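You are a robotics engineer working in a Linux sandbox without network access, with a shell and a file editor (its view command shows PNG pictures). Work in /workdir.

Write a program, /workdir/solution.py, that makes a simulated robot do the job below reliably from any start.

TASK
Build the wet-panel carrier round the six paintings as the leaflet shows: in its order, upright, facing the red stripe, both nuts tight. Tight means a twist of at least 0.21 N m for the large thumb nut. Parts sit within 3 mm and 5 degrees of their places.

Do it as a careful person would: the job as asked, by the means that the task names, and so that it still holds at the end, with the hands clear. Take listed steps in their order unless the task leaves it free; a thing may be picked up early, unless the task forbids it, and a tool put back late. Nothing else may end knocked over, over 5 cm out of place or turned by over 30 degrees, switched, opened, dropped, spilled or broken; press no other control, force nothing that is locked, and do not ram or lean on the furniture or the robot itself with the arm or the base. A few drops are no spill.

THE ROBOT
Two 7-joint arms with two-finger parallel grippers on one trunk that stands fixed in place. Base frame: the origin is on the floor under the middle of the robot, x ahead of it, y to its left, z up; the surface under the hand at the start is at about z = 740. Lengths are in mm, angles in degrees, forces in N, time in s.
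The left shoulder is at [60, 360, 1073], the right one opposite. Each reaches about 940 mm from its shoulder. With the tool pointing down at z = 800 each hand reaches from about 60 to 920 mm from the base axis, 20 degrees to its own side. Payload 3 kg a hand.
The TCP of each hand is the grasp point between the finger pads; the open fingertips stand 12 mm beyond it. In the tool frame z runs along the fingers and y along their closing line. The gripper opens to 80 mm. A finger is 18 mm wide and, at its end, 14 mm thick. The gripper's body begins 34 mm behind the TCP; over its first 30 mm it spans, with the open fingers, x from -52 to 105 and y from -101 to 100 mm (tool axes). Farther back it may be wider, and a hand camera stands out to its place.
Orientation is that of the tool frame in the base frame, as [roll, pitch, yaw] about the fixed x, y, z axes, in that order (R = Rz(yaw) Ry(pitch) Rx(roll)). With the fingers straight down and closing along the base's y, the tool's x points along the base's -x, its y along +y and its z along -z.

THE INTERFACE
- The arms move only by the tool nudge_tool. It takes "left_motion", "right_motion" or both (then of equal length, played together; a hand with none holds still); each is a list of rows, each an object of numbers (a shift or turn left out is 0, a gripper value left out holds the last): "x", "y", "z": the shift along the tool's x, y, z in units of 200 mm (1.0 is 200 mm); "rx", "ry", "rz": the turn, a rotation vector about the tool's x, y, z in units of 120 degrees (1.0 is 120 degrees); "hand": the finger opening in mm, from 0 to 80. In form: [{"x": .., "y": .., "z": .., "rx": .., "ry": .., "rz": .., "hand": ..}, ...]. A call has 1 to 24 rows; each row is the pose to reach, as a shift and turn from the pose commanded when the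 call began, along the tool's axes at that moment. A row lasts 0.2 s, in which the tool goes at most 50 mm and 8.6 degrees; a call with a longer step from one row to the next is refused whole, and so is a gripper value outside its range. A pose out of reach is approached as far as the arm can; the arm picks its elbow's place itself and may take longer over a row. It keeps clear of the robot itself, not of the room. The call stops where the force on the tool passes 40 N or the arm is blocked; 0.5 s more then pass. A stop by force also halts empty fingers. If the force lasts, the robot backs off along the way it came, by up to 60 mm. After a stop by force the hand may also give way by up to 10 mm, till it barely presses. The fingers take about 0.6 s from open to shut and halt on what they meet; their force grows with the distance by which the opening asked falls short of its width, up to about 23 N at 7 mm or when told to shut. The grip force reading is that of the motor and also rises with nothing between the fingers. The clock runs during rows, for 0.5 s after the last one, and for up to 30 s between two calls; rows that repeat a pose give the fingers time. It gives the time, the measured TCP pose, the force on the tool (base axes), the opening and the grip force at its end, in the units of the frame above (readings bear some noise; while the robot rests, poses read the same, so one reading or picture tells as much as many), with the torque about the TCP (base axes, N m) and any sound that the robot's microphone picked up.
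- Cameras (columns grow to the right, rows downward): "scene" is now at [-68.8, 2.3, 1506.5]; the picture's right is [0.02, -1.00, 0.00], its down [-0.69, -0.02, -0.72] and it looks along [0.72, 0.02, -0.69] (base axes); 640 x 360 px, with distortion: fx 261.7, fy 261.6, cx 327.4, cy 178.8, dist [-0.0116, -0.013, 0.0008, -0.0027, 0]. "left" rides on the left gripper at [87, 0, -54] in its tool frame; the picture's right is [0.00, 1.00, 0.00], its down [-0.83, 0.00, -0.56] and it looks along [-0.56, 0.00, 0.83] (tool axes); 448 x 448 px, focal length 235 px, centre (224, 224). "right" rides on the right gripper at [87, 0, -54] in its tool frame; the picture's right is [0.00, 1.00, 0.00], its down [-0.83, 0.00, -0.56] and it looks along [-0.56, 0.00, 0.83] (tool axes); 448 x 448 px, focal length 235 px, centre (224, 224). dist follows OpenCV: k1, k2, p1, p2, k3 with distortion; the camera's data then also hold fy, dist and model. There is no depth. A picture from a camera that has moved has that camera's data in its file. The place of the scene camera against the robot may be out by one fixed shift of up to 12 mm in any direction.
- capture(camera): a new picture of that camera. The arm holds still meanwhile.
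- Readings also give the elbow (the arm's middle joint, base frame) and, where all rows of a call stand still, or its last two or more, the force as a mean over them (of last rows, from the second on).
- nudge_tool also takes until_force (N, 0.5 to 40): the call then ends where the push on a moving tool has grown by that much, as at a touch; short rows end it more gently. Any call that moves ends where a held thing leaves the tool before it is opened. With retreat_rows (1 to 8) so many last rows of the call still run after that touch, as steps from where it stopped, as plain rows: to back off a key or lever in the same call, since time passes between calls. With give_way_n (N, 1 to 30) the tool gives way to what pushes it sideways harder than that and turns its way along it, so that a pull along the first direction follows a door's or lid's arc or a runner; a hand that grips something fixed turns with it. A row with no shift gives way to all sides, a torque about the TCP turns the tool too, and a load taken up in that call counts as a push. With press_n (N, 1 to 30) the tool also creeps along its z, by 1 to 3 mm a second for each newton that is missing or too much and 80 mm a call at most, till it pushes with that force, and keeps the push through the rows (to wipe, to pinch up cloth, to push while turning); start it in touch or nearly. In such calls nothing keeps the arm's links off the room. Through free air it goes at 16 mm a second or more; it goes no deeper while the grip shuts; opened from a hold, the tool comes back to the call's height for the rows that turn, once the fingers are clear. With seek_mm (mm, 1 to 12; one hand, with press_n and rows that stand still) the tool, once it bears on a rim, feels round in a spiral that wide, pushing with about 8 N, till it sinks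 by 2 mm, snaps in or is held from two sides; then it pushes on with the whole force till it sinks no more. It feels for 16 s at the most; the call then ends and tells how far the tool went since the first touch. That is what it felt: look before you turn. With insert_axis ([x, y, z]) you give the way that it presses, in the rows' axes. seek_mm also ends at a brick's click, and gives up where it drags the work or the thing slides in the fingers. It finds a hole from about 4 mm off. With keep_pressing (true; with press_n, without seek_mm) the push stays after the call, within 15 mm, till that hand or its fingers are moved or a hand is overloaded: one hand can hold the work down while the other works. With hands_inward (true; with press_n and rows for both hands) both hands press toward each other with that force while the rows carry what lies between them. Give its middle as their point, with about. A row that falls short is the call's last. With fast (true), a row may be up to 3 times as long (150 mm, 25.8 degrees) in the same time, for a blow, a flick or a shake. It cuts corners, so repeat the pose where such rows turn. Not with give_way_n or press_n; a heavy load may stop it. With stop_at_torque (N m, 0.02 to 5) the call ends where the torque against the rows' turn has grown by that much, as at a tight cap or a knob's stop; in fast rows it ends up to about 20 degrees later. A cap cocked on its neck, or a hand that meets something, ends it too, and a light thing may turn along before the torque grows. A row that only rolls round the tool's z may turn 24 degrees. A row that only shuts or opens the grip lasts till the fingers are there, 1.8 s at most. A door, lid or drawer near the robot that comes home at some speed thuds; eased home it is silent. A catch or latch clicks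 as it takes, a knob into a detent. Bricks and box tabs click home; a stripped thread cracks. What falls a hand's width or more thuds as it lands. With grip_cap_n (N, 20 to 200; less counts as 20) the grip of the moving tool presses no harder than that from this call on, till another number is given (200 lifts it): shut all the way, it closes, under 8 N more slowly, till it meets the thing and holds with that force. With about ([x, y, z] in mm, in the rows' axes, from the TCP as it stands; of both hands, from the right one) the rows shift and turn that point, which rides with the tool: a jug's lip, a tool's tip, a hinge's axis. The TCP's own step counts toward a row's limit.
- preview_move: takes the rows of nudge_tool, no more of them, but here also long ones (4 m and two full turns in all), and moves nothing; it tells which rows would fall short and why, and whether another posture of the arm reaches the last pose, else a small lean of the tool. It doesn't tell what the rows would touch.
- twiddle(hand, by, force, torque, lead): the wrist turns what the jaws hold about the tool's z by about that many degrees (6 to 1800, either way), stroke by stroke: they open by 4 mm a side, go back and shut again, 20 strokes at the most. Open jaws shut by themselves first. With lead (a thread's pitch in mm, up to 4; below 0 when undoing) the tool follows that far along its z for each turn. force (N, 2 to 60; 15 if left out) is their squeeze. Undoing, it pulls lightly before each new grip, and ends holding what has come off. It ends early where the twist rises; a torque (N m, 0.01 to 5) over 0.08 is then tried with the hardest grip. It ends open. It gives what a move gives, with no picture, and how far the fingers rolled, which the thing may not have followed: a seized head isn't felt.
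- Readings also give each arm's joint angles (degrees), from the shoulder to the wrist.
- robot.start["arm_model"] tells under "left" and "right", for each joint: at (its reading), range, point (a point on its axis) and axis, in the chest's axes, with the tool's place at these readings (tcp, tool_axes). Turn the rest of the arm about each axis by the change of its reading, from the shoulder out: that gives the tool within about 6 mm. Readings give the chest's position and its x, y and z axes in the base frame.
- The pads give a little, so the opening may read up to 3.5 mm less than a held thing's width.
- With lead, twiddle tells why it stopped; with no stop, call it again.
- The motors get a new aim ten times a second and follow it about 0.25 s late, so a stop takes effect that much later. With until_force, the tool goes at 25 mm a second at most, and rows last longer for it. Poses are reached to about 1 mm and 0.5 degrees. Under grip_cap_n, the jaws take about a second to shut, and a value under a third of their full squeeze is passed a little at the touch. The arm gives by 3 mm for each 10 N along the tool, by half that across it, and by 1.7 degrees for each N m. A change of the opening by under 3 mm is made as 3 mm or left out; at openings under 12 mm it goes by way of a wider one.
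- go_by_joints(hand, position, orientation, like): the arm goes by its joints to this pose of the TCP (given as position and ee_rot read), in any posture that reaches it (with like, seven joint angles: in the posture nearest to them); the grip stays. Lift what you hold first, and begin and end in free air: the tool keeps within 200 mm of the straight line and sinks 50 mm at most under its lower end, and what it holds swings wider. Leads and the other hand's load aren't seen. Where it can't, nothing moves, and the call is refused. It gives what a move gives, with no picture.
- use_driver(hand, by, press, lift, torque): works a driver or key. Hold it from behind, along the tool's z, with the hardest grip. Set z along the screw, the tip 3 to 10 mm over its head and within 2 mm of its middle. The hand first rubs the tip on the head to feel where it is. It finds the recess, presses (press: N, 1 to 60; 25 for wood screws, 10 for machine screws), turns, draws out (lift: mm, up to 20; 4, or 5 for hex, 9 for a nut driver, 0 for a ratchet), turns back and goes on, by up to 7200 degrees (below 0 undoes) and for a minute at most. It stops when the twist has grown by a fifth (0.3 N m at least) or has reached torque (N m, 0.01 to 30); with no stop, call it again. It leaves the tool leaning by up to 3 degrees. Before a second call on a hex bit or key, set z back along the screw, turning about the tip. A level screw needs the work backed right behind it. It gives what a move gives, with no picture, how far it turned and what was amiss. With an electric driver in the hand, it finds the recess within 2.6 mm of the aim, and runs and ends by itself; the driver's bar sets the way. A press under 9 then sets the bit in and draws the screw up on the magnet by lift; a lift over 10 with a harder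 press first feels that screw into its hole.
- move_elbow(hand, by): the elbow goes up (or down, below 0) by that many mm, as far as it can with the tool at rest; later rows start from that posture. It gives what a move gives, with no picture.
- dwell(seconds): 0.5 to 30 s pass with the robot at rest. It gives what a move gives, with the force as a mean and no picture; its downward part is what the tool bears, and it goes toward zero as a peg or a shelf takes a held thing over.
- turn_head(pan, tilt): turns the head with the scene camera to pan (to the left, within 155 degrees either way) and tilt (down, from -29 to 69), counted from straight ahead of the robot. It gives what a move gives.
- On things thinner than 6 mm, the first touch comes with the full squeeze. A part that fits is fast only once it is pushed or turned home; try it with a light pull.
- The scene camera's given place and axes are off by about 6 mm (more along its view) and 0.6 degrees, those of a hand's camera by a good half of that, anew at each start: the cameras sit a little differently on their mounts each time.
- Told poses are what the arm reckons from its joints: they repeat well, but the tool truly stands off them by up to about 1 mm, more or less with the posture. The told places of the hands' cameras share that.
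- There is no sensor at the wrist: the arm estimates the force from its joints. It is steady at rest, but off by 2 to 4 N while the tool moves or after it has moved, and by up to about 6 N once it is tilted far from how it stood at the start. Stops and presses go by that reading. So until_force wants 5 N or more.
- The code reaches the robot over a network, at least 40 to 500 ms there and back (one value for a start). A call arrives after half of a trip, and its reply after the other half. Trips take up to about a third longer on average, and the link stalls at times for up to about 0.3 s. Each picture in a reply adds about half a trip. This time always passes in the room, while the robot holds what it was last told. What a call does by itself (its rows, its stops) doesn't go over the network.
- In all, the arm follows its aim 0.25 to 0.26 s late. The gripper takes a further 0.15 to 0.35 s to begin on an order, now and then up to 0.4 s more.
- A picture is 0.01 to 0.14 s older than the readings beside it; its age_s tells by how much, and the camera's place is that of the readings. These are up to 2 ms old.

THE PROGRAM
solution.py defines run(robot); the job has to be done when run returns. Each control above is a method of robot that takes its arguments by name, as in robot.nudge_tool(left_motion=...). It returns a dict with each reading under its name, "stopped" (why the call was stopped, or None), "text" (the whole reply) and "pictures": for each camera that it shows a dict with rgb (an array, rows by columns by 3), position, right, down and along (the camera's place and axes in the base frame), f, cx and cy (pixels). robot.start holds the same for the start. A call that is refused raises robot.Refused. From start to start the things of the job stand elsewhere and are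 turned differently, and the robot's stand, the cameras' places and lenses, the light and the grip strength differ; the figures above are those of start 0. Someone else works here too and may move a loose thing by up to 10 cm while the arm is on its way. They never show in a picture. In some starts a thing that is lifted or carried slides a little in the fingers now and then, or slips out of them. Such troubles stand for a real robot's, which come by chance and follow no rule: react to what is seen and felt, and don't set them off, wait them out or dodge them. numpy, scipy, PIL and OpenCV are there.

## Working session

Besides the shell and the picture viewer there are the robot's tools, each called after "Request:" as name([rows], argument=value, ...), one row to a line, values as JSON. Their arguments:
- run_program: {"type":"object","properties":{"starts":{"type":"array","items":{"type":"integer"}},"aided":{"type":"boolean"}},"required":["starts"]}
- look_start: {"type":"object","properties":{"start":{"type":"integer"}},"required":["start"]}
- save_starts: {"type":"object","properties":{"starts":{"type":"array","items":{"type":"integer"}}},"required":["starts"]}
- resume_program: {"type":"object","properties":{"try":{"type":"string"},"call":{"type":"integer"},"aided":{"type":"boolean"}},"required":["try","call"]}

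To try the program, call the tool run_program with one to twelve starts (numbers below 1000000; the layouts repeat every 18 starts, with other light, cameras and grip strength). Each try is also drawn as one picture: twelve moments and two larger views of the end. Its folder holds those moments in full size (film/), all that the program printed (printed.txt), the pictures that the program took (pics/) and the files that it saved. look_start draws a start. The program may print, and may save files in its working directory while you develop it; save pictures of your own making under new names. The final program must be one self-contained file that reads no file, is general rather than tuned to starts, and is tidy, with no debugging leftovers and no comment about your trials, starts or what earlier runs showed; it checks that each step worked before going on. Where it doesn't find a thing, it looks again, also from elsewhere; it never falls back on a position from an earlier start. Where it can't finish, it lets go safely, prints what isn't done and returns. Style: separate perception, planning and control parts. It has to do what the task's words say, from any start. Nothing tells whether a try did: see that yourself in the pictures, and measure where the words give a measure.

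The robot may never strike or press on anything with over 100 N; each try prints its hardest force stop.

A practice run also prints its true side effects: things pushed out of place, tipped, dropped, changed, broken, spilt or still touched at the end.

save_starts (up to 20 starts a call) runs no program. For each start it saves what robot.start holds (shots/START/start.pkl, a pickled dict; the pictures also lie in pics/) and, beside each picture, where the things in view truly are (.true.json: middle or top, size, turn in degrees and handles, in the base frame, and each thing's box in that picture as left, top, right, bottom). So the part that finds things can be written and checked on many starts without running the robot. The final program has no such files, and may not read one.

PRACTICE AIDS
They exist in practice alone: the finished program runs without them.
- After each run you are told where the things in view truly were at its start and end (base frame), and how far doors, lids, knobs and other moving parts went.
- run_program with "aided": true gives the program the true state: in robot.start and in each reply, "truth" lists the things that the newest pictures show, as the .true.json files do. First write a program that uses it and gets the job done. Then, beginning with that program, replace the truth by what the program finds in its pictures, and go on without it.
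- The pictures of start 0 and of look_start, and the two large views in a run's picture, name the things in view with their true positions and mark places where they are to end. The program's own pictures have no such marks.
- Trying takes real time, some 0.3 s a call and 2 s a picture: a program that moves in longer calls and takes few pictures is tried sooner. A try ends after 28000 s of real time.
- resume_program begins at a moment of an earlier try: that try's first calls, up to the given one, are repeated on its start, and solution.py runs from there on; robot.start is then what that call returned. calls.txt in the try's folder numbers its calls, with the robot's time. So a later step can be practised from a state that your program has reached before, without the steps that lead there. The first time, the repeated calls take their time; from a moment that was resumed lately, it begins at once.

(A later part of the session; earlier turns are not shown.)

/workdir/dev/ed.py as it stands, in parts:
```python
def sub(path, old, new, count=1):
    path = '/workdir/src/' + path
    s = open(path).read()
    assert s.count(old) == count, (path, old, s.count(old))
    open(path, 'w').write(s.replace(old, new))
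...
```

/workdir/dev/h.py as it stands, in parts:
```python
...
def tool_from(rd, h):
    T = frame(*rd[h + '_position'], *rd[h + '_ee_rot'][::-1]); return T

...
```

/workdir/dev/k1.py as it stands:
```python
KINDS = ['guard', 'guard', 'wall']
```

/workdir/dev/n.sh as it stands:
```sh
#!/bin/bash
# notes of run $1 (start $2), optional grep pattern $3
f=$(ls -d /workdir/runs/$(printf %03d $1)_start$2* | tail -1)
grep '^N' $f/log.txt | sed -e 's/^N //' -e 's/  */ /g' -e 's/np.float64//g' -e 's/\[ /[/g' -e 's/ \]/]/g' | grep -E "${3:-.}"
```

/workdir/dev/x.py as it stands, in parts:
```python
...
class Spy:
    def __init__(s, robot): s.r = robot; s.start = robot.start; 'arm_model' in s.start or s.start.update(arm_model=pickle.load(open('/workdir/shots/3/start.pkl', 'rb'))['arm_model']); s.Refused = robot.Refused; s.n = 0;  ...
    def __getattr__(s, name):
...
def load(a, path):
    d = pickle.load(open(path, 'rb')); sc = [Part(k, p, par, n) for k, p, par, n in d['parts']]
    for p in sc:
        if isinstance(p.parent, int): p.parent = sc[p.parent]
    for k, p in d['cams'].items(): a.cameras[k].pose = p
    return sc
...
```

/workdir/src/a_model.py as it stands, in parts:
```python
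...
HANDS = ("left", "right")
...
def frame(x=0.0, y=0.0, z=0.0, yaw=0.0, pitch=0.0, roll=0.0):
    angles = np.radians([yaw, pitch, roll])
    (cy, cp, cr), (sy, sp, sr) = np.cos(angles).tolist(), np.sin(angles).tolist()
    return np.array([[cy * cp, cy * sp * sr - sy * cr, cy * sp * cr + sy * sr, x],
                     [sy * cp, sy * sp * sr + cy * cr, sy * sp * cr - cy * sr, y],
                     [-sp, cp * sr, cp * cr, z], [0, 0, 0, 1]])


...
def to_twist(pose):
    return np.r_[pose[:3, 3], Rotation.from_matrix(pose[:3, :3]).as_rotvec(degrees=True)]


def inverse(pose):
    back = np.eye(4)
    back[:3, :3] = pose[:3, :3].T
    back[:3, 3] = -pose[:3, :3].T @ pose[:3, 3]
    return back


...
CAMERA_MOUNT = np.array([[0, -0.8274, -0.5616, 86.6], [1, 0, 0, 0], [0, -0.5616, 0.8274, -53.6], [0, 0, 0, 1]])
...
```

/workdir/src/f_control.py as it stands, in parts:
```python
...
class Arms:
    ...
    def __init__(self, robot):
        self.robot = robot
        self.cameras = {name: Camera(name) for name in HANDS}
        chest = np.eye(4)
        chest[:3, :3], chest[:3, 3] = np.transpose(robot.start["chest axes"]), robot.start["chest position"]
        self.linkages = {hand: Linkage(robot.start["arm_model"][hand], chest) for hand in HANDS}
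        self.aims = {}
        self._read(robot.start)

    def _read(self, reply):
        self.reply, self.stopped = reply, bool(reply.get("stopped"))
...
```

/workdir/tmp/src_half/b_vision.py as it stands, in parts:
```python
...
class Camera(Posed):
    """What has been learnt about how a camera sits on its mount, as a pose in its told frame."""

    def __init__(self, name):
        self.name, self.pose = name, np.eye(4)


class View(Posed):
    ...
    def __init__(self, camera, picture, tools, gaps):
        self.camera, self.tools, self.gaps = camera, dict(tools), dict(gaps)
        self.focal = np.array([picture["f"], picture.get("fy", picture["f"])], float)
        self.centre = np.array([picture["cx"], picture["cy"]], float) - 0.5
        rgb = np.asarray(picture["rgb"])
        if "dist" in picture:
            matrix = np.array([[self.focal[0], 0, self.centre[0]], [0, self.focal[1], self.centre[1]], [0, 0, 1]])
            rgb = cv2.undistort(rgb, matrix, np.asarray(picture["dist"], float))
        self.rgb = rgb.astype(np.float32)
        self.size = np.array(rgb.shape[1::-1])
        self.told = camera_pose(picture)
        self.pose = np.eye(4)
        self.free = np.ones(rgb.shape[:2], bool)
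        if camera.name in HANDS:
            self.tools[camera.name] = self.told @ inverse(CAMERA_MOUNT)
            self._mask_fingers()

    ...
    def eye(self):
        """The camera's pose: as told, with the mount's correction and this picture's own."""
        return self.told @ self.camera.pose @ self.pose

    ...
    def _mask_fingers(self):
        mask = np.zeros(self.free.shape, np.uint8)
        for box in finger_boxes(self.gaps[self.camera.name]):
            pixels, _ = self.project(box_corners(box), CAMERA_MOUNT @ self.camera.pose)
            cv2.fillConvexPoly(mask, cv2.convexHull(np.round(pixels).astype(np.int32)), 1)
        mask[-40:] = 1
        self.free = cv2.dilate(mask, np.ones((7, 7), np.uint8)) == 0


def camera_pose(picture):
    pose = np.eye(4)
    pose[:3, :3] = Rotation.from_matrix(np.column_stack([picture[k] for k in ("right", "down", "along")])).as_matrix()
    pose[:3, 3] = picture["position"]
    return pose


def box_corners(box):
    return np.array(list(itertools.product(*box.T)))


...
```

```bash
cd /workdir/dev; cat > t92.py <<'E'
from h import *
for f in sorted(glob.glob('/workdir/shots/*/start.pkl'))[:24]:
    s=pickle.load(open(f,'rb'))
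    print(f[15:20],*[np.round(to_twist(inverse(CAMERA_MOUNT)@inverse(tool_from(s,h))@camera_pose(s['pictures'][h])),2) for h in HANDS])
print(s['pictures']['left']['position'],s['pictures']['left']['along'],s['left_position'],s['left_ee_rot'])
E
python t92.py; ls ../shots | wc -l; grep -n "Camera(" ../src/*.py *.py | head -20
```

```text
0/sta [-0.15  0.5  -0.38 -0.   -0.03 -0.02] [-0.35  0.22  0.21  0.04 -0.04  0.01]
1/sta [ 0.    0.22 -0.33 -0.13  0.12 -0.01] [ 0.5   0.28 -0.05 -0.1   0.09  0.01]
10/st [ 0.19  0.36 -0.54  0.    0.04 -0.01] [-0.3  -0.44 -0.42 -0.04  0.03  0.06]
1000/ [-0.05  0.67 -0.45 -0.04  0.09  0.04] [ 0.4   0.27  0.31 -0.06  0.04  0.07]
11/st [ 0.2   0.   -0.36 -0.04  0.07 -0.03] [ 0.3  -0.19 -0.07 -0.08  0.08 -0.02]
12/st [-0.25  0.31 -0.27 -0.03  0.01  0.06] [-0.1   0.05  0.28 -0.04  0.01  0.09]
13/st [-0.05  0.17 -0.61 -0.08 -0.06  0.05] [-0.1   0.41  0.28 -0.08 -0.04  0.06]
14/st [ 0.    0.36 -0.36  0.03 -0.06  0.  ] [-0.1  -2.3   0.01  0.04 -0.07  0.  ]
15/st [ 0.15  0.4  -0.76 -0.04  0.    0.1 ] [ 0.5  -0.27 -0.31 -0.01  0.04  0.06]
16/st [-0.05  0.17 -0.42 -0.01  0.02 -0.02] [-0.2  -0.17 -0.11  0.04 -0.06  0.04]
17/st [ 0.15  0.37 -0.53 -0.08  0.01  0.04] [ 0.15 -0.03 -0.14 -0.05 -0.02 -0.01]
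18/st [ 0.    0.31 -0.82 -0.06 -0.07  0.02] [-0.1  -0.39 -0.33 -0.02 -0.09  0.03]
19/st [-0.1   0.28 -0.6  -0.04 -0.03 -0.01] [-0.85 -0.11  0.17 -0.1  -0.03 -0.04]
2/sta [-0.2   0.14 -0.75 -0.11  0.02  0.04] [-0.5  -0.22 -0.03 -0.11  0.02  0.06]
23/st [ 0.1   0.48 -0.52 -0.07  0.04  0.03] [-0.2   0.55  0.25 -0.11  0.05  0.01]
28/st [-0.2   0.23 -0.15 -0.17  0.    0.03] [ 0.1   0.17  0.11 -0.11 -0.02  0.04]
3/sta [ 0.2   0.45 -0.66 -0.03 -0.04  0.07] [ 0.1  -0.33 -0.22 -0.03 -0.04  0.08]
36/st [ 0.2   0.48 -0.52 -0.04 -0.01  0.09] [ 0.3   0.28 -0.05 -0.03 -0.    0.03]
4/sta [ 0.    0.31 -0.64  0.01 -0.03 -0.09] [ 0.4   0.2  -0.11 -0.01  0.01 -0.07]
41/st [ 0.15  0.37 -0.72 -0.05  0.04 -0.01] [-0.5   0.3   0.09 -0.09  0.04 -0.01]
46/st [ 0.5   0.36 -0.36 -0.09  0.14  0.13] [ 0.5   0.3   0.09 -0.04  0.11  0.14]
5/sta [-0.3   0.17 -0.61 -0.03 -0.04  0.13] [-0.16 -0.11  0.17 -0.04 -0.04  0.09]
5000/ [-0.2   0.01 -0.72 -0.09 -0.02  0.06] [-0.4  -0.17 -0.11 -0.13 -0.04  0.12]
6/sta [-0.2   0.33 -0.14 -0.04  0.07  0.03] [-0.25  0.33  0.22  0.01  0.08  0.03]
[ 497.1  268.6 1038. ] [ 0.56  0.   -0.83] [583.5, 268.8, 984.1] [-180.0, 0.0, -180.0]
27
../src/b_vision.py:7:class Camera(Posed):
../src/f_control.py:22:        self.cameras = {name: Camera(name) for name in HANDS}
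h.py:14:    cams = cams or {n: Camera(n) for n in ('left', 'right', 'scene')}
t14.py:12:    v=View(Camera('scene'),st['pictures']['scene'],{h:frame(0,0,3000) for h in HANDS},{h:80 for h in HANDS})
t28.py:5:    v=View(Camera('scene'),st['pictures']['scene'],{},{})
t79.py:4:sc0=load_state(run+'/end.pkl',{k:Camera(k) for k in cams}); T=truths(V,sc0,D)
t80.py:22:    run='/workdir/runs/053_start'+s; cams={n:Camera(n) for n in HANDS+('scene',)}
t82.py:4:    s,kind=a.split(':'); run='/workdir/runs/053_start'+s; cams={n:Camera(n) for n in HANDS+('scene',)}
```

Request:
save_starts(starts=[158])

```text
shots/158: start.pkl, pics/000_scene.true.json, pics/000_right.true.json, pics/000_left.true.json
```

```bash
cd /workdir/dev; python - <<'E'
from ed import *
sub('b_vision.py', '''    """What has been learnt about how a camera sits on its mount, as a pose in its told frame."""

    def __init__(self, name):
        self.name, self.pose = name, np.eye(4)
''', '''    """A camera's told place on its hand, and what has been learnt about how it really sits, as a pose in that frame."""

    def __init__(self, name, mount=CAMERA_MOUNT):
        self.name, self.mount, self.pose = name, mount, np.eye(4)
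''')
sub('b_vision.py', "self.told @ inverse(CAMERA_MOUNT)", "self.told @ inverse(camera.mount)")
sub('b_vision.py', "CAMERA_MOUNT @ self.camera.pose", "self.camera.mount @ self.camera.pose")
sub('b_vision.py', '''def box_corners(box):''', '''def told_mount(tool, picture):
    """Where a picture puts its camera on the tool. Up to a millimetre off the usual place is the readings' own error."""
    offset = (inverse(tool @ CAMERA_MOUNT) @ camera_pose(picture))[:3, 3]
    return CAMERA_MOUNT @ frame(*offset * (np.abs(offset) > 1.0))


def box_corners(box):''')
sub('f_control.py', '''        self.cameras = {name: Camera(name) for name in HANDS}
''', '')
sub('f_control.py', '''        self._read(robot.start)
''', '''        self._read(robot.start)
        self.cameras = {hand: Camera(hand, told_mount(self.tools[hand], robot.start["pictures"][hand])) for hand in HANDS}
''')
E
python - <<'E'
from h import *
s=pickle.load(open('/workdir/shots/158/start.pkl','rb'))
print([np.round(to_twist(inverse(CAMERA_MOUNT)@told_mount(tool_from(s,h),s['pictures'][h])),2) for h in HANDS])
E
python - <<'E'
s=open('x.py').read()
s=s.replace("s.Refused = robot.Refused; s.n = 0; s.last = robot.start", "s.Refused = robot.Refused; s.n = 0; s.last = robot.start; s.start['pictures'] = {**{h: dict(zip(('right', 'down', 'along', 'position'), (frame(*s.start[h + '_position'], *s.start[h + '_ee_rot'][::-1]) @ CAMERA_MOUNT)[:3].T)) for h in HANDS}, **(s.start.get('pictures') or {})}")
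open('x.py','w').write(s)
E
cd ..; dev/n.sh 56 158 | grep -B12 -A4 -E "stopped on its way|nut doesn't go" | cut -c1-200; grep -n "force" runs/056_start158/log.txt | grep -v until_force | grep -v "as much as was asked" | cut -c1-300
```

```text
[array([ 0.  ,  0.  , -1.05, -0.  ,  0.  ,  0.  ]), array([ 0. ,  0. ,  4.6, -0. ,  0. ,  0. ])]
confirm handle 1.0 T d[-0.5 -0.5 1.3] yaw 0.0 tilt 0
== choice nut right 0.3 (0, 0) call 1274
sight nut base [1.1 -0. 0.] own [0.76 19.82] T d[0. 0.4 0.] yaw -39.0 tilt 0
hold nut k 0 [0.82 0.82] [-0.3 -1.2 0.2] T d[-1.5 -0.3 -1.6] yaw -39.0 tilt 0
held nut k 9 [0.63 0.75] [3. -3.7 1.3] T d[2.5 0.3 -3.6] yaw -39.8 tilt 0
over nut [-0. 0. -0.1 0. 0.6 -0.] 0.9 base [-0. -0.3 0.] T d[2.5 0.3 -3.6] yaw -39.8 tilt 0
nut 3.7
hold nut k 0 [0.85 0.85] [-0.1 0.1 1.3] T d[2.2 1.1 -4.] yaw -39.9 tilt 0
over nut [-0. 0. 0.1 0. 1.3 -0.] 0.88 base [0.1 -0.3 -0.] T d[2.2 1.1 -3.9] yaw -39.9 tilt 0
nut 3.6
hold nut k 0 [0.72 0.72] [-0.1 0.2 1.4] T d[2.3 0.7 -3.8] yaw -41.3 tilt 0
over nut [-0.1 0. 0.1 0. 0.5 0.] 0.63 base [0.1 -0.1 0.] T d[2.3 0.7 -3.8] yaw -41.3 tilt 0
!!!! trouble the right hand was stopped on its way ['assemble', 'start_nut', 'settle', 'move']
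held nut k 9 [0.66 0.76] [-1. 0.9 3.6] T d[1.2 -0.5 -3.1] yaw -41.9 tilt 1
hold nut k 0 [0.85 0.85] [-0.1 0. 0.4] T d[1.8 0.1 -3.6] yaw -41.9 tilt 2
hold nut k 0 [0.9 0.9] [-0.1 0.1 0.5] T d[1.6 0.1 -3.1] yaw -41.9 tilt 1
lowered nut 3.2 0.2
1588:  #1312 nudge r 1  [563.3, 40.9, 907.0] [179.9, 1.6, -163.6] F [-1.1, 0.2, 0.2] M [-0.07, -0.18, 0.1] gap 26.6 q [ 38  27   1 107  -2  45  23] t 1638.8 stopped in row 1 (right hand): the force on the tool passed its limit at 40 N (the readings are from after the stop); the commanded pose is now
1589:      stopped in row 1 (right hand): the force on the tool passed its limit at 40 N (the readings are from after the stop); the commanded pose is now the measured one
```

```bash
cd /workdir/dev; python - <<'E'
from ed import *
sub('b_vision.py', "(np.abs(offset) > 1.0)", "(np.abs(offset) > 1.2)")
sub('b_vision.py', "Up to a millimetre off", "About a millimetre off")
E
cd ..; dev/mk.sh dev/y.py dev/k1.py dev/e61.py; tail -8 solution.py
```

```text
Arms.travel, Job.confirm = travel, confirm
def run(robot):
    rng = np.random.default_rng(int(np.asarray(robot.start["pictures"]["scene"]["rgb"], int).sum()))
    kind = KINDS[rng.integers(len(KINDS))]
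    PLAN.update(rng=rng, kind=kind, tilt=8)
    try: job_run(Spy(robot))
    except Enough: print('seated', PLAN['part'].name)
    finally: save_shots()
```

Request:
run_program(starts=[164,165,166,167,168,169,170,171], aided=true)

```text
start 164: the program ran to its end; ended at 697 s after 377 calls; force stops 1, the hardest at 40 N; side effects: none; picture: runs/058_start164/film.png
truly, at the start (base frame, mm): carrier floor middle [723.0, 98.0, 816.0], turned -75.0 degrees; grooved end wall middle [749.0, 513.0, 805.0], turned -84.0 degrees; plywood guard middle [646.0, 388.0, 763.0], turned -96.0 degrees; grooved end wall middle [795.0, -314.0, 805.0], turned 79.0 degrees; plywood guard middle [651.0, -197.0, 763.0], turned -64.0 degrees; landscape painting middle [741.0, -153.0, 795.0], turned -64.0 degrees; landscape painting middle [686.0, 384.0, 795.0], turned -96.0 degrees; landscape painting middle [795.0, -127.0, 795.0], turned -64.0 degrees; landscape painting middle [805.0, 371.0, 795.0], turned -96.0 degrees; landscape painting middle [687.0, -179.0, 795.0], turned -64.0 degrees; landscape painting middle [745.0, 377.0, 795.0], turned -96.0 degrees; clamping bar middle [561.0, 181.0, 746.0], turned -96.0 degrees; carrying handle middle [536.0, 543.0, 767.0], turned 96.0 degrees; large thumb nut middle [514.0, 10.0, 747.0], turned 165.0 degrees; large thumb nut middle [647.0, -348.0, 747.0], turned 27.0 degrees; slotted drying block middle [723.0, -162.0, 750.0], turned -64.0 degrees
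truly, at the end (base frame, mm): carrier floor middle [667.0, 74.0, 816.0], turned -99.0 degrees; grooved end wall middle [654.0, -3.0, 804.0], turned 81.0 degrees; plywood guard middle [728.0, 64.0, 773.0], turned 81.0 degrees; grooved end wall middle [678.0, 151.0, 804.0], turned -99.0 degrees; plywood guard middle [651.0, -197.0, 763.0], turned -64.0 degrees; landscape painting middle [741.0, -153.0, 795.0], turned -64.0 degrees; landscape painting middle [685.0, 384.0, 795.0], turned -96.0 degrees; landscape painting middle [795.0, -127.0, 795.0], turned -64.0 degrees; landscape painting middle [805.0, 371.0, 795.0], turned -96.0 degrees; landscape painting middle [687.0, -179.0, 795.0], turned -64.0 degrees; landscape painting middle [745.0, 377.0, 795.0], turned -96.0 degrees; clamping bar middle [521.0, 188.0, 746.0], turned -91.0 degrees; carrying handle middle [536.0, 543.0, 767.0], turned 96.0 degrees; large thumb nut middle [514.0, 10.0, 747.0], turned 165.0 degrees; large thumb nut middle [647.0, -348.0, 747.0], turned 27.0 degrees; leaflet middle [971.0, 146.0, 873.0], turned -86.0 degrees
Trouble: let fall
seated guard

start 165: the program ran to its end; ended at 625 s after 376 calls; force stops 0; side effects: none; picture: runs/058_start165/film.png
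truly, at the start (base frame, mm): carrier floor middle [631.0, 11.0, 816.0], turned 9.0 degrees; grooved end wall middle [589.0, 406.0, 805.0], turned -77.0 degrees; plywood guard middle [553.0, 224.0, 763.0], turned -81.0 degrees; grooved end wall middle [513.0, -439.0, 805.0], turned 66.0 degrees; plywood guard middle [567.0, -238.0, 763.0], turned -81.0 degrees; landscape painting middle [666.0, -222.0, 795.0], turned -81.0 degrees; landscape painting middle [593.0, 230.0, 795.0], turned -81.0 degrees; landscape painting middle [725.0, -213.0, 795.0], turned -81.0 degrees; landscape painting middle [712.0, 248.0, 795.0], turned -81.0 degrees; landscape painting middle [607.0, -232.0, 795.0], turned -81.0 degrees; landscape painting middle [652.0, 239.0, 795.0], turned -81.0 degrees; clamping bar middle [433.0, -4.0, 746.0], turned -92.0 degrees; carrying handle middle [471.0, 300.0, 767.0], turned 88.0 degrees; large thumb nut middle [508.0, -143.0, 747.0], turned 0.0 degrees; large thumb nut middle [629.0, -510.0, 747.0], turned 38.0 degrees; slotted drying block middle [646.0, -225.0, 750.0], turned -81.0 degrees
truly, at the end (base frame, mm): carrier floor middle [631.0, 11.0, 816.0], turned 9.0 degrees; grooved end wall middle [708.0, 23.0, 804.0], turned -171.0 degrees; plywood guard middle [621.0, 73.0, 773.0], turned -171.0 degrees; grooved end wall middle [554.0, -2.0, 804.0], turned 9.0 degrees; plywood guard middle [567.0, -238.0, 763.0], turned -81.0 degrees; landscape painting middle [666.0, -222.0, 795.0], turned -81.0 degrees; landscape painting middle [593.0, 230.0, 795.0], turned -81.0 degrees; landscape painting middle [725.0, -213.0, 795.0], turned -81.0 degrees; landscape painting middle [712.0, 248.0, 795.0], turned -81.0 degrees; landscape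 painting middle [607.0, -232.0, 795.0], turned -81.0 degrees; landscape painting middle [652.0, 239.0, 795.0], turned -81.0 degrees; clamping bar middle [433.0, -4.0, 746.0], turned -92.0 degrees; carrying handle middle [422.0, 290.0, 767.0], turned -60.0 degrees; large thumb nut middle [508.0, -143.0, 747.0], turned 0.0 degrees; large thumb nut middle [629.0, -510.0, 747.0], turned 38.0 degrees; slotted drying block middle [632.0, 236.0, 750.0], turned -81.0 degrees
Trouble: the left hand fell short
Trouble: let fall
seated guard

start 166: the program ran to its end; ended at 692 s after 417 calls; force stops 1, the hardest at 40 N; side effects: none; picture: runs/058_start166/film.png
truly, at the start (base frame, mm): carrier floor middle [781.0, 146.0, 816.0], turned -102.0 degrees; grooved end wall middle [711.0, 580.0, 805.0], turned -113.0 degrees; plywood guard middle [682.0, 405.0, 763.0], turned -74.0 degrees; grooved end wall middle [777.0, -272.0, 805.0], turned 87.0 degrees; plywood guard middle [606.0, -149.0, 763.0], turned -70.0 degrees; landscape painting middle [700.0, -114.0, 795.0], turned -70.0 degrees; landscape painting middle [720.0, 416.0, 795.0], turned -74.0 degrees; landscape painting middle [756.0, -94.0, 795.0], turned -70.0 degrees; landscape painting middle [835.0, 449.0, 795.0], turned -74.0 degrees; landscape painting middle [643.0, -135.0, 795.0], turned -70.0 degrees; landscape painting middle [778.0, 433.0, 795.0], turned -74.0 degrees; clamping bar middle [549.0, 131.0, 746.0], turned 90.0 degrees; carrying handle middle [485.0, 363.0, 767.0], turned -88.0 degrees; large thumb nut middle [638.0, 179.0, 747.0], turned -124.0 degrees; large thumb nut middle [883.0, -158.0, 747.0], turned 98.0 degrees; slotted drying block middle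 [681.0, -121.0, 750.0], turned -70.0 degrees
truly, at the end (base frame, mm): carrier floor middle [641.0, 146.0, 816.0], turned -141.0 degrees; grooved end wall middle [702.0, 195.0, 804.0], turned -141.0 degrees; plywood guard middle [682.0, 405.0, 763.0], turned -74.0 degrees; grooved end wall middle [580.0, 97.0, 804.0], turned 39.0 degrees; plywood guard middle [601.0, 195.0, 773.0], turned -141.0 degrees; landscape painting middle [700.0, -114.0, 795.0], turned -70.0 degrees; landscape painting middle [720.0, 416.0, 795.0], turned -74.0 degrees; landscape painting middle [756.0, -94.0, 795.0], turned -70.0 degrees; landscape painting middle [835.0, 449.0, 795.0], turned -74.0 degrees; landscape painting middle [643.0, -135.0, 795.0], turned -70.0 degrees; landscape painting middle [778.0, 433.0, 795.0], turned -74.0 degrees; clamping bar middle [495.0, -60.0, 746.0], turned 90.0 degrees; carrying handle middle [485.0, 363.0, 767.0], turned -88.0 degrees; large thumb nut middle [577.0, 265.0, 747.0], turned -124.0 degrees; large thumb nut middle [883.0, -158.0, 747.0], turned 98.0 degrees; slotted drying block middle [759.0, 427.0, 750.0], turned -74.0 degrees
Trouble: let fall
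seated guard

start 167: the program ran to its end; ended at 1005 s after 452 calls; force stops 0; side effects: none; picture: runs/058_start167/film.png
truly, at the start (base frame, mm): carrier floor middle [729.0, 33.0, 816.0], turned -177.0 degrees; grooved end wall middle [694.0, 482.0, 805.0], turned -97.0 degrees; plywood guard middle [674.0, 332.0, 763.0], turned -93.0 degrees; grooved end wall middle [806.0, -361.0, 805.0], turned 92.0 degrees; plywood guard middle [748.0, -196.0, 763.0], turned -86.0 degrees; landscape painting middle [847.0, -189.0, 795.0], turned -86.0 degrees; landscape painting middle [714.0, 330.0, 795.0], turned -93.0 degrees; landscape painting middle [907.0, -184.0, 795.0], turned -86.0 degrees; landscape painting middle [834.0, 323.0, 795.0], turned -93.0 degrees; landscape painting middle [788.0, -193.0, 795.0], turned -86.0 degrees; landscape painting middle [774.0, 326.0, 795.0], turned -93.0 degrees; clamping bar middle [520.0, -121.0, 746.0], turned -77.0 degrees; carrying handle middle [615.0, 281.0, 767.0], turned -93.0 degrees; large thumb nut middle [549.0, 183.0, 747.0], turned -10.0 degrees; large thumb nut middle [542.0, 76.0, 747.0], turned -165.0 degrees; slotted drying block middle [754.0, 328.0, 750.0], turned -93.0 degrees
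truly, at the end (base frame, mm): carrier floor middle [689.0, 34.0, 816.0], turned -176.0 degrees; grooved end wall middle [527.0, 391.0, 798.0], turned -30.0 degrees; plywood guard middle [674.0, 333.0, 763.0], turned -93.0 degrees; grooved end wall middle [806.0, -361.0, 805.0], turned 92.0 degrees; plywood guard middle [664.0, -203.0, 763.0], turned -86.0 degrees; landscape painting middle [764.0, -195.0, 795.0], turned -86.0 degrees; landscape painting middle [712.0, 330.0, 795.0], turned -93.0 degrees; landscape painting middle [823.0, -191.0, 795.0], turned -86.0 degrees; landscape painting middle [834.0, 324.0, 795.0], turned -93.0 degrees; landscape painting middle [706.0, -199.0, 795.0], turned -86.0 degrees; landscape painting middle [774.0, 327.0, 795.0], turned -93.0 degrees; clamping bar middle [520.0, -121.0, 746.0], turned -77.0 degrees; carrying handle middle [631.0, 267.0, 767.0], turned -99.0 degrees; large thumb nut middle [549.0, 183.0, 747.0], turned -10.0 degrees; large thumb nut middle [542.0, 76.0, 747.0], turned -165.0 degrees
Trouble: let fall
Trouble: no way is found to bring all parts within reach
Trouble: no way is found to bring all parts within reach
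Trouble: no way is found to bring all parts within reach
Trouble: no way is found to bring all parts within reach
Trouble: no way is found to bring all parts within reach
Not done: wall, guard, purple painting, blue painting, green painting, yellow painting, orange painting, red painting, bar, handle, nut, tightening the nuts

start 168: the program ran to its end; ended at 644 s after 349 calls; force stops 0; side effects: none; picture: runs/058_start168/film.png
truly, at the start (base frame, mm): carrier floor middle [642.0, 29.0, 816.0], turned 4.0 degrees; grooved end wall middle [632.0, 440.0, 805.0], turned -53.0 degrees; plywood guard middle [687.0, 235.0, 763.0], turned -100.0 degrees; grooved end wall middle [702.0, -439.0, 805.0], turned 100.0 degrees; plywood guard middle [472.0, -198.0, 763.0], turned -97.0 degrees; landscape painting middle [571.0, -209.0, 795.0], turned -97.0 degrees; landscape painting middle [727.0, 228.0, 795.0], turned -100.0 degrees; landscape painting middle [631.0, -216.0, 795.0], turned -97.0 degrees; landscape painting middle [845.0, 208.0, 795.0], turned -100.0 degrees; landscape painting middle [512.0, -202.0, 795.0], turned -97.0 degrees; landscape painting middle [786.0, 218.0, 795.0], turned -100.0 degrees; clamping bar middle [450.0, 63.0, 746.0], turned -91.0 degrees; carrying handle middle [511.0, 277.0, 767.0], turned 93.0 degrees; large thumb nut middle [583.0, -368.0, 747.0], turned 123.0 degrees; large thumb nut middle [814.0, -307.0, 747.0], turned -82.0 degrees; slotted drying block middle [552.0, -207.0, 750.0], turned -97.0 degrees
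truly, at the end (base frame, mm): carrier floor middle [641.0, 6.0, 816.0], turned -8.0 degrees; grooved end wall middle [718.0, -5.0, 804.0], turned 172.0 degrees; plywood guard middle [669.0, 238.0, 763.0], turned -100.0 degrees; grooved end wall middle [563.0, 15.0, 804.0], turned -7.0 degrees; plywood guard middle [649.0, 68.0, 773.0], turned -7.0 degrees; landscape painting middle [573.0, -209.0, 795.0], turned -96.0 degrees; landscape painting middle [708.0, 231.0, 795.0], turned -100.0 degrees; landscape painting middle [632.0, -216.0, 795.0], turned -96.0 degrees; landscape painting middle [827.0, 211.0, 795.0], turned -100.0 degrees; landscape painting middle [513.0, -202.0, 795.0], turned -96.0 degrees; landscape painting middle [768.0, 221.0, 795.0], turned -100.0 degrees; clamping bar middle [450.0, 63.0, 746.0], turned -91.0 degrees; carrying handle middle [511.0, 277.0, 767.0], turned 93.0 degrees; large thumb nut middle [583.0, -368.0, 747.0], turned 123.0 degrees; large thumb nut middle [814.0, -307.0, 747.0], turned -82.0 degrees; slotted drying block middle [748.0, 224.0, 750.0], turned -100.0 degrees
Trouble: let fall
seated guard

start 169: the program ran to its end; ended at 808 s after 480 calls; force stops 1, the hardest at 40 N; side effects: none; picture: runs/058_start169/film.png
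truly, at the start (base frame, mm): carrier floor middle [737.0, 54.0, 816.0], turned -173.0 degrees; grooved end wall middle [713.0, 529.0, 805.0], turned -89.0 degrees; plywood guard middle [730.0, 319.0, 763.0], turned -59.0 degrees; grooved end wall middle [661.0, -354.0, 805.0], turned 111.0 degrees; plywood guard middle [681.0, -185.0, 763.0], turned -90.0 degrees; landscape painting middle [781.0, -184.0, 795.0], turned -90.0 degrees; landscape painting middle [764.0, 339.0, 795.0], turned -59.0 degrees; landscape painting middle [841.0, -184.0, 795.0], turned -90.0 degrees; landscape painting middle [867.0, 401.0, 795.0], turned -59.0 degrees; landscape painting middle [721.0, -184.0, 795.0], turned -90.0 degrees; landscape painting middle [816.0, 370.0, 795.0], turned -59.0 degrees; clamping bar middle [560.0, 100.0, 746.0], turned -90.0 degrees; carrying handle middle [497.0, 198.0, 767.0], turned 95.0 degrees; large thumb nut middle [577.0, -146.0, 747.0], turned 17.0 degrees; large thumb nut middle [492.0, -283.0, 747.0], turned -7.0 degrees; mortised block middle [661.0, -354.0, 748.0], turned -69.0 degrees
truly, at the end (base frame, mm): carrier floor middle [659.0, 28.0, 816.0], turned -173.0 degrees; grooved end wall middle [581.0, 18.0, 804.0], turned 7.0 degrees; plywood guard middle [667.0, -34.0, 773.0], turned -173.0 degrees; grooved end wall middle [736.0, 38.0, 804.0], turned -173.0 degrees; plywood guard middle [681.0, -185.0, 763.0], turned -90.0 degrees; landscape painting middle [781.0, -184.0, 795.0], turned -90.0 degrees; landscape painting middle [747.0, 328.0, 795.0], turned -59.0 degrees; landscape painting middle [841.0, -184.0, 795.0], turned -90.0 degrees; landscape painting middle [848.0, 389.0, 795.0], turned -59.0 degrees; landscape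 painting middle [721.0, -184.0, 795.0], turned -90.0 degrees; landscape painting middle [797.0, 358.0, 795.0], turned -59.0 degrees; clamping bar middle [492.0, -59.0, 746.0], turned -90.0 degrees; carrying handle middle [492.0, 190.0, 767.0], turned 90.0 degrees; large thumb nut middle [577.0, -146.0, 747.0], turned 17.0 degrees; large thumb nut middle [492.0, -283.0, 747.0], turned -7.0 degrees; slotted drying block middle [761.0, -184.0, 750.0], turned -90.0 degrees
Trouble: let fall
Trouble: the guard isn't where it was
seated guard

start 170: the program ran to its end; ended at 924 s after 456 calls; force stops 2, the hardest at 40 N; side effects: none; picture: runs/058_start170/film.png
truly, at the start (base frame, mm): carrier floor middle [798.0, 53.0, 816.0], turned -175.0 degrees; grooved end wall middle [734.0, 507.0, 805.0], turned -107.0 degrees; plywood guard middle [684.0, 339.0, 763.0], turned -94.0 degrees; grooved end wall middle [706.0, -345.0, 805.0], turned 65.0 degrees; plywood guard middle [729.0, -156.0, 763.0], turned -88.0 degrees; landscape painting middle [829.0, -152.0, 795.0], turned -88.0 degrees; landscape painting middle [724.0, 336.0, 795.0], turned -94.0 degrees; landscape painting middle [889.0, -150.0, 795.0], turned -88.0 degrees; landscape painting middle [844.0, 327.0, 795.0], turned -94.0 degrees; landscape painting middle [769.0, -154.0, 795.0], turned -88.0 degrees; landscape painting middle [784.0, 332.0, 795.0], turned -94.0 degrees; clamping bar middle [563.0, 143.0, 746.0], turned -106.0 degrees; carrying handle middle [583.0, 481.0, 767.0], turned 88.0 degrees; large thumb nut middle [469.0, 74.0, 747.0], turned -99.0 degrees; large thumb nut middle [511.0, -41.0, 747.0], turned -62.0 degrees; slotted drying block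 middle [764.0, 333.0, 750.0], turned -94.0 degrees
truly, at the end (base frame, mm): carrier floor middle [678.0, 50.0, 816.0], turned -177.0 degrees; grooved end wall middle [734.0, 507.0, 805.0], turned -107.0 degrees; plywood guard middle [684.0, 339.0, 763.0], turned -94.0 degrees; grooved end wall middle [600.0, 46.0, 804.0], turned 3.0 degrees; plywood guard middle [656.0, -158.0, 763.0], turned -88.0 degrees; landscape painting middle [756.0, -155.0, 795.0], turned -88.0 degrees; landscape painting middle [724.0, 336.0, 795.0], turned -94.0 degrees; landscape painting middle [816.0, -153.0, 795.0], turned -88.0 degrees; landscape painting middle [844.0, 327.0, 795.0], turned -94.0 degrees; landscape painting middle [695.0, -157.0, 795.0], turned -88.0 degrees; landscape painting middle [784.0, 332.0, 795.0], turned -94.0 degrees; clamping bar middle [567.0, 191.0, 746.0], turned 180.0 degrees; carrying handle middle [583.0, 481.0, 767.0], turned 88.0 degrees; large thumb nut middle [469.0, 74.0, 747.0], turned -99.0 degrees; large thumb nut middle [511.0, -41.0, 747.0], turned -62.0 degrees; slotted drying block middle [736.0, -156.0, 750.0], turned -88.0 degrees
Trouble: let fall
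seated wall

start 171: the program ran to its end; ended at 1176 s after 644 calls; force stops 0; side effects: pc guard0 on the floor; picture: runs/058_start171/film.png
truly, at the start (base frame, mm): carrier floor middle [662.0, 31.0, 816.0], turned -91.0 degrees; grooved end wall middle [565.0, 448.0, 805.0], turned -97.0 degrees; plywood guard middle [529.0, 310.0, 763.0], turned -102.0 degrees; grooved end wall middle [575.0, -429.0, 805.0], turned 72.0 degrees; plywood guard middle [564.0, -289.0, 763.0], turned -77.0 degrees; landscape painting middle [661.0, -267.0, 795.0], turned -77.0 degrees; landscape painting middle [568.0, 301.0, 795.0], turned -102.0 degrees; landscape painting middle [720.0, -253.0, 795.0], turned -77.0 degrees; landscape painting middle [685.0, 276.0, 795.0], turned -102.0 degrees; landscape painting middle [603.0, -280.0, 795.0], turned -77.0 degrees; landscape painting middle [627.0, 289.0, 795.0], turned -102.0 degrees; clamping bar middle [491.0, -45.0, 746.0], turned 111.0 degrees; carrying handle middle [453.0, 239.0, 767.0], turned -88.0 degrees; large thumb nut middle [478.0, -205.0, 747.0], turned 178.0 degrees; large thumb nut middle [776.0, -386.0, 747.0], turned -111.0 degrees; slotted drying block middle [607.0, 293.0, 750.0], turned -102.0 degrees
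truly, at the end (base frame, mm): carrier floor middle [663.0, 31.0, 816.0], turned -91.0 degrees; grooved end wall middle [664.0, 109.0, 804.0], turned -91.0 degrees; grooved end wall middle [661.0, -47.0, 804.0], turned 89.0 degrees; plywood guard middle [564.0, -289.0, 763.0], turned -77.0 degrees; landscape painting middle [661.0, -267.0, 795.0], turned -77.0 degrees; landscape painting middle [568.0, 301.0, 795.0], turned -102.0 degrees; landscape painting middle [720.0, -253.0, 795.0], turned -77.0 degrees; landscape painting middle [685.0, 276.0, 795.0], turned -102.0 degrees; landscape painting middle [603.0, -280.0, 795.0], turned -77.0 degrees; landscape painting middle [627.0, 289.0, 795.0], turned -102.0 degrees; clamping bar middle [491.0, -45.0, 746.0], turned 111.0 degrees; carrying handle middle [453.0, 239.0, 767.0], turned -88.0 degrees; large thumb nut middle [478.0, -205.0, 747.0], turned 178.0 degrees; large thumb nut middle [776.0, -386.0, 747.0], turned -111.0 degrees
Trouble: let fall
Trouble: the fingers missed the guard
Trouble: the fingers missed the guard
Trouble: the fingers missed the guard
Trouble: the guard lies where it can't be had
Trouble: the guard lies where it can't be had
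Not done: guard, purple painting, blue painting, green painting, yellow painting, orange painting, red painting, bar, handle, nut, tightening the nuts
```

```bash
cd /workdir; ls runs | grep -E "^05[78]"; for s in 164 165 166 167 168 169 170 171; do echo == $s; dev/n.sh 58 $s "fallen|rescue|trouble|dropped" | sed -e 's/\[array.*\])\]//' | cut -c1-170; done
```

```text
058_start164
058_start165
058_start166
058_start167
058_start168
058_start169
058_start170
058_start171
== 164
dropped guard
!!!! trouble let fall ['assemble', 'seat_panel', 'reach', 'travel']
fallen guard True views 12 None [653. 671. 742.] tilt 90 [(62, 0.96), (62, 0.96)]  T d[0.6 -1.5 -0.] yaw -0.2 tilt 90
fallen guard True views 4 None [653. 670. 742.] tilt 90 [(107, 0.88), (107, 0.88)]  T d[0.9 -1.1 -0.] yaw -0.1 tilt 90
== rescue call 279 Carry ('left', '(469.67 397.32 742.00 | yaw -180.00 p 0.00 r -90.00)')
fallen guard True views 4 None [469. 379. 742.] tilt 90 [(76, 0.85), (76, 0.85)]  T d[-0.3 -0.3 -0.] yaw -0.1 tilt 90
== rescue call 309 Carry ('left', '(624.67 619.32 776.00 | yaw 80.00 p 0.00 r 180.00)')
fallen guard True views 4 None [625. 620. 758.] tilt 0 [(116, 0.83), (116, 0.83)]  T d[0.4 -0.6 -0.] yaw -0.0 tilt 180
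== 165
!!!! trouble the left hand fell short ['assemble', 'seat_wall', 'lower_onto', 'move']
dropped guard
!!!! trouble let fall ['assemble', 'seat_panel', 'reach', 'travel']
fallen guard True views 12 None [500. 385. 742.] tilt 90 [(72, 0.95), (72, 0.95)]  T d[1.6 -0.8 -0.] yaw -0.5 tilt 90
fallen guard True views 4 None [501. 384. 742.] tilt 90 [(102, 0.97), (102, 0.97)]  T d[1. 0.2 -0.] yaw -0.4 tilt 90
== rescue call 280 Carry ('left', '(386.12 559.53 742.00 | yaw 120.00 p 0.00 r -90.00)')
fallen guard True views 4 None [370. 552. 742.] tilt 90 [(50, 0.75), (50, 0.75)]  T d[0.4 -0.8 -0.] yaw 0.2 tilt 90
== rescue call 310 Carry ('left', '(425.53 550.53 740.00 | yaw 20.00 p 0.00 r 0.00)')
fallen guard True views 4 None [425. 550. 758.] tilt 0 [(103, 0.81), (103, 0.81)]  T d[1. -0.2 -0.] yaw -0.1 tilt 0
== 166
dropped guard
!!!! trouble let fall ['assemble', 'seat_panel', 'reach', 'travel']
fallen guard True views 12 None [623. -268. 742.] tilt 90 [(102, 0.94), (102, 0.94)]  T d[-0.7 0.2 -0.] yaw 0.1 tilt 90
fallen guard True views 4 None [623. -268. 742.] tilt 90 [(76, 0.93), (76, 0.93)]  T d[-0.6 -0.1 -0.] yaw -0.0 tilt 90
== rescue call 320 Carry ('right', '(472.01 -241.77 742.00 | yaw 0.00 p 0.00 r 90.00)')
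fallen guard True views 4 None [473. -259. 742.] tilt 90 [(60, 0.78), (60, 0.78)]  T d[-0. -0.5 -0.] yaw -0.4 tilt 90
== rescue call 350 Carry ('right', '(527.01 -259.77 740.00 | yaw -20.00 p 0.00 r 0.00)')
fallen guard True views 4 None [527. -259. 758.] tilt 0 [(121, 0.82), (121, 0.82)]  T d[-0. 0.4 -0.] yaw -0.1 tilt 180
== 167
dropped wall
!!!! trouble let fall ['assemble', 'seat_wall', 'reach', 'travel']
fallen wall True views 12 None [585. 360. 776.] tilt 91 [(59, 0.55), (55, 0.55)] [] T d[-1.6 0.9 0.7] yaw -3.3 tilt 90
fallen wall True views 4 None [583. 361. 777.] tilt 90 [(198, 0.8), (-26, 0.15)] [] T d[0. -0.2 0.] yaw -0.2 tilt 90
== rescue call 169 Push ('left', 11, array([472., 371., 777.]), (24.0))
fallen wall True views 4 None [528. 373. 748.] tilt 90 [(104, 0.7), (104, 0.7)] [] T d[1. -0.3 -0.] yaw -0.9 tilt 90
== rescue call 202 Push ('left', 6, array([473., 382., 748.]), (12.0))
fallen wall True views 4 None [473. 382. 748.] tilt 90 [(147, 0.8), (147, 0.8)] [] T d[1.1 -0.3 -0.] yaw 85.7 tilt 90
== rescue call 228 Push ('left', 2, array([472., 383., 748.]), (12.0))
fallen wall True views 4 None [472. 382. 748.] tilt 90 [(144, 0.79), (85, 0.67)] [] T d[0.6 -0.3 -0.] yaw 81.8 tilt 90
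== rescue call 250 Push ('left', 2, array([472., 383., 748.]), (12.0))
fallen wall True views 4 None [473. 382. 748.] tilt 90 [(147, 0.8), (146, 0.79)] [] T d[1.3 -0.4 -0.] yaw -90.0 tilt 90
== rescue call 272 Carry ('left', '(472.21 391.74 816.00 | yaw -90.00 p 0.00 r -90.00)')
fallen wall True views 4 None [522. 391. 816.] tilt 90 [(249, 0.85), (-20, 0.2)] [] T d[0.4 0. -0.] yaw -0.2 tilt 90
== rescue call 307 Carry ('left', '(526.21 391.74 749.00 | yaw -30.00 p 0.00 r 0.00)')
fallen wall True views 4 None [526. 391. 799.] tilt 0 [(355, 0.84), (355, 0.84)] [] T d[0.8 0.3 -0.5] yaw 0.2 tilt 0
!!!! trouble no way is found to bring all parts within reach ['prepare']
fallen wall True views 12 None [526. 391. 799.] tilt 0 [(291, 0.87), (285, 0.87)] [] T d[0.7 -0. -0.5] yaw 0.2 tilt 0
!!!! trouble no way is found to bring all parts within reach ['prepare']
!!!! trouble no way is found to bring all parts within reach ['prepare']
fallen wall True views 12 None [526. 391. 799.] tilt 0 [(295, 0.87), (289, 0.87)] [] T d[0.7 -0. -0.5] yaw 0.3 tilt 0
!!!! trouble no way is found to bring all parts within reach ['prepare']
!!!! trouble no way is found to bring all parts within reach ['prepare']
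== 168
dropped guard
!!!! trouble let fall ['assemble', 'seat_panel', 'reach', 'travel']
fallen guard True views 12 None [462. -362. 742.] tilt 90 [(95, 0.94), (95, 0.94)]  T d[0.4 -0.8 -0.] yaw 0.2 tilt 90
fallen guard True views 4 None [462. -363. 742.] tilt 90 [(104, 0.95), (103, 0.95)]  T d[0.3 -0.3 -0.] yaw 0.2 tilt 90
== rescue call 250 Carry ('right', '(422.68 -365.84 742.00 | yaw 0.00 p 0.00 r -90.00)')
fallen guard True views 4 None [423. -347. 742.] tilt 90 [(96, 0.93), (96, 0.93)]  T d[-0.1 -0.5 -0.] yaw 0.4 tilt 90
== rescue call 281 Carry ('right', '(477.68 -377.84 776.00 | yaw 120.00 p 0.00 r 180.00)')
fallen guard True views 4 None [478. -378. 758.] tilt 0 [(148, 0.88), (148, 0.88)]  T d[-0.6 0.2 -0.] yaw -0.3 tilt 180
== 169
dropped guard
!!!! trouble let fall ['assemble', 'seat_panel', 'reach', 'travel']
fallen guard True views 12 None [627. 372. 744.] tilt 81 [(59, 0.72), (50, 0.71)]  T d[-1. 1.8 -2.2] yaw 0.2 tilt 90
fallen guard True views 4 None [626. 374. 742.] tilt 90 [(59, 0.75), (59, 0.75)]  T d[0.1 -0.2 -0.] yaw 0.6 tilt 90
== rescue call 323 Carry ('left', '(469.06 362.62 742.00 | yaw 0.00 p 0.00 r -90.00)')
fallen guard True views 4 None [470. 380. 742.] tilt 90 [(60, 0.77), (60, 0.77)]  T d[0.2 -0.2 -0.] yaw 0.1 tilt 90
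== rescue call 354 Carry ('left', '(524.06 380.62 740.00 | yaw -60.00 p 0.00 r 0.00)')
fallen guard True views 4 None [525. 380. 758.] tilt 0 [(78, 0.69), (78, 0.69)]  T d[-0. 0.1 -0.] yaw -0.2 tilt 0
!!!! trouble the guard isn't where it was ['assemble', 'take_guard', 'take', 'close_on', 'sight']
fallen guard True views 12 None [525. 380. 758.] tilt 0 [(52, 0.69), (44, 0.68)]  T d[-0.2 -0.1 -0.] yaw -0.5 tilt 0
== 170
dropped wall
!!!! trouble let fall ['assemble', 'seat_wall', 'reach', 'travel']
fallen wall True views 12 None [874. -335. 748.] tilt 90 [(148, 0.94), (148, 0.94)] [] T d[-0.7 -0.3 -0.] yaw -40.2 tilt 90
fallen wall True views 4 None [874. -335. 748.] tilt 90 [(208, 0.89), (208, 0.89)] [] T d[-0.8 -0.5 -0.] yaw -6.6 tilt 90
== rescue call 196 Push ('right', 14, array([790., -482., 748.]), (12.0))
fallen wall True views 4 None [842. -393. 748.] tilt 90 [(145, 0.85), (145, 0.85)] [] T d[-0.3 -0.4 -0.] yaw -60.0 tilt 90
== rescue call 230 Push ('right', 14, array([685., -492., 748.]), (0.0))
fallen wall True views 4 None [723. -484. 748.] tilt 90 [(159, 0.84), (159, 0.84)] [] T d[-0.7 -0.5 -0.] yaw 40.3 tilt 90
== rescue call 264 Push ('right', 14, array([528., -484., 748.]), (-0.0))
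fallen wall True views 4 None [617. -492. 748.] tilt 90 [(188, 0.85), (188, 0.85)] [] T d[0. -0.8 -0.] yaw -41.7 tilt 90
== rescue call 296 Push ('right', 12, array([467., -493., 748.]), (12.0))
fallen wall True views 4 None [513. -497. 748.] tilt 90 [(165, 0.83), (118, 0.75)] [] T d[-0.2 -0.1 -0.] yaw 46.3 tilt 90
== rescue call 327 Push ('right', 6, array([467., -508., 748.]), (12.0))
fallen wall True views 4 None [485. -503. 748.] tilt 90 [(148, 0.82), (126, 0.76)] [] T d[0. -0.9 -0.] yaw -54.8 tilt 90
== rescue call 353 Carry ('right', '(462.22 -458.62 816.00 | yaw -90.00 p 0.00 r -90.00)')
fallen wall True views 4 None [513. -457. 816.] tilt 90 [(245, 0.85), (4, 0.35)] [] T d[-0.1 -0.6 -0.] yaw 0.3 tilt 90
== rescue call 383 Carry ('right', '(516.22 -458.62 749.00 | yaw -50.00 p 0.00 r 0.00)')
fallen wall True views 4 None [515. -458. 799.] tilt 0 [(399, 0.85), (397, 0.85)] [] T d[-0.4 -0.6 -0.5] yaw -0.2 tilt 0
== 171
dropped guard
!!!! trouble let fall ['assemble', 'seat_panel', 'reach', 'travel']
fallen guard True views 12 None [683. 575. 741.] tilt 85 [(52, 0.8), (36, 0.83)]  T d[-310.8 -123.7 -739.4] yaw -0.7 tilt 90
fallen guard True views 4 None [683. 574. 743.] tilt 84 [(59, 0.68), (42, 0.68)]  T d[-310.9 -122.6 -740.6] yaw 0.2 tilt 90
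== rescue call 232 Push ('left', 2, array([668., 574., 743.]), (0.0))
fallen guard True views 4 None [683. 574. 742.] tilt 90 [(61, 0.75), (57, 0.75)]  T d[-311.5 -122.6 -740.] yaw -1.2 tilt 90
== rescue call 254 Carry ('left', '(425.13 568.53 742.00 | yaw 0.00 p 0.00 r 90.00)')
!!!! trouble the fingers missed the guard ['recover', 'carry']
fallen guard True views 12 None [684. 575. 742.] tilt 90 [(53, 0.83), (49, 0.83)]  T d[-311.7 -123.6 -740.] yaw -0.3 tilt 90
fallen guard True views 4 None [684. 573. 741.] tilt 86 [(45, 0.66), (45, 0.66)]  T d[-311.8 -122.4 -739.1] yaw -0.9 tilt 90
== rescue call 330 Carry ('left', '(425.13 568.53 742.00 | yaw 0.00 p 0.00 r 90.00)')
!!!! trouble the fingers missed the guard ['recover', 'carry']
fallen guard True views 12 None [683. 574. 742.] tilt 86 [(53, 0.81), (41, 0.77)]  T d[-310.7 -123.2 -740.4] yaw -0.8 tilt 90
fallen guard True views 4 None [682. 572. 744.] tilt 80 [(56, 0.73), (32, 0.6)]  T d[-310.2 -121.3 -741.8] yaw -0.7 tilt 90
== rescue call 406 Push ('left', 2, array([667., 572., 744.]), (0.0))
fallen guard True views 4 None [683. 574. 742.] tilt 90 [(75, 0.77), (62, 0.73)]  T d[-311.3 -122.6 -740.] yaw -1.4 tilt 90
== rescue call 428 Carry ('left', '(425.13 568.53 742.00 | yaw 0.00 p -0.00 r 90.00)')
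!!!! trouble the fingers missed the guard ['recover', 'carry']
fallen guard True views 12 None [687. 422. 747.] tilt 62 [(50, 0.84), (46, 0.85)]  T d[-122.6 -711.5 16.] yaw 13.1 tilt 0
fallen guard True views 4 None [685. 423. 746.] tilt 69 [(51, 0.74), (48, 0.7)]  T d[-120.9 -712.3 16.8] yaw 13.1 tilt 0
== rescue call 504 Push ('left', 4, array([685., 468., 746.]), (-0.0))
fallen guard True views 4 None [685. 466. 746.] tilt 68 [(57, 0.74), (40, 0.66)]  T d[-120.7 -754.5 17.2] yaw 13.1 tilt 0
== rescue call 529 Push ('left', 2, array([685., 481., 746.]), (-0.0))
fallen guard True views 4 None [685. 482. 746.] tilt 67 [(53, 0.72), (32, 0.64)]  T d[-120.8 -770.8 17.3] yaw 13.2 tilt 0
== rescue call 552 Push ('left', 2, array([685., 467., 746.]), (-0.0))
fallen guard True views 4 None [685. 465. 746.] tilt 68 [(57, 0.74), (52, 0.71)]  T d[-120.9 -754.5 17.1] yaw 13.1 tilt 0
== rescue call 575 Push ('left', 2, array([685., 480., 746.]), (-0.0))
fallen guard True views 4 None [685. 478. 746.] tilt 67 [(55, 0.73), (33, 0.6)]  T d[-120.9 -767.3 17.4] yaw 13.2 tilt 0
== rescue call 598 Push ('left', 2, array([685., 463., 746.]), (0.0))
fallen guard True views 4 None [687. 475. 749.] tilt 55 [(52, 0.68), (45, 0.64)]  T d[-122.7 -764.3 14.1] yaw 13.1 tilt 0
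== rescue call 621 NoneType None
!!!! trouble the guard lies where it can't be had ['recover']
fallen guard True views 4 None [686. 472. 747.] tilt 62 [(51, 0.71), (46, 0.7)]  T d[-121.8 -761.1 16.3] yaw 13.0 tilt 0
== rescue call 640 NoneType None
!!!! trouble the guard lies where it can't be had ['recover']
```

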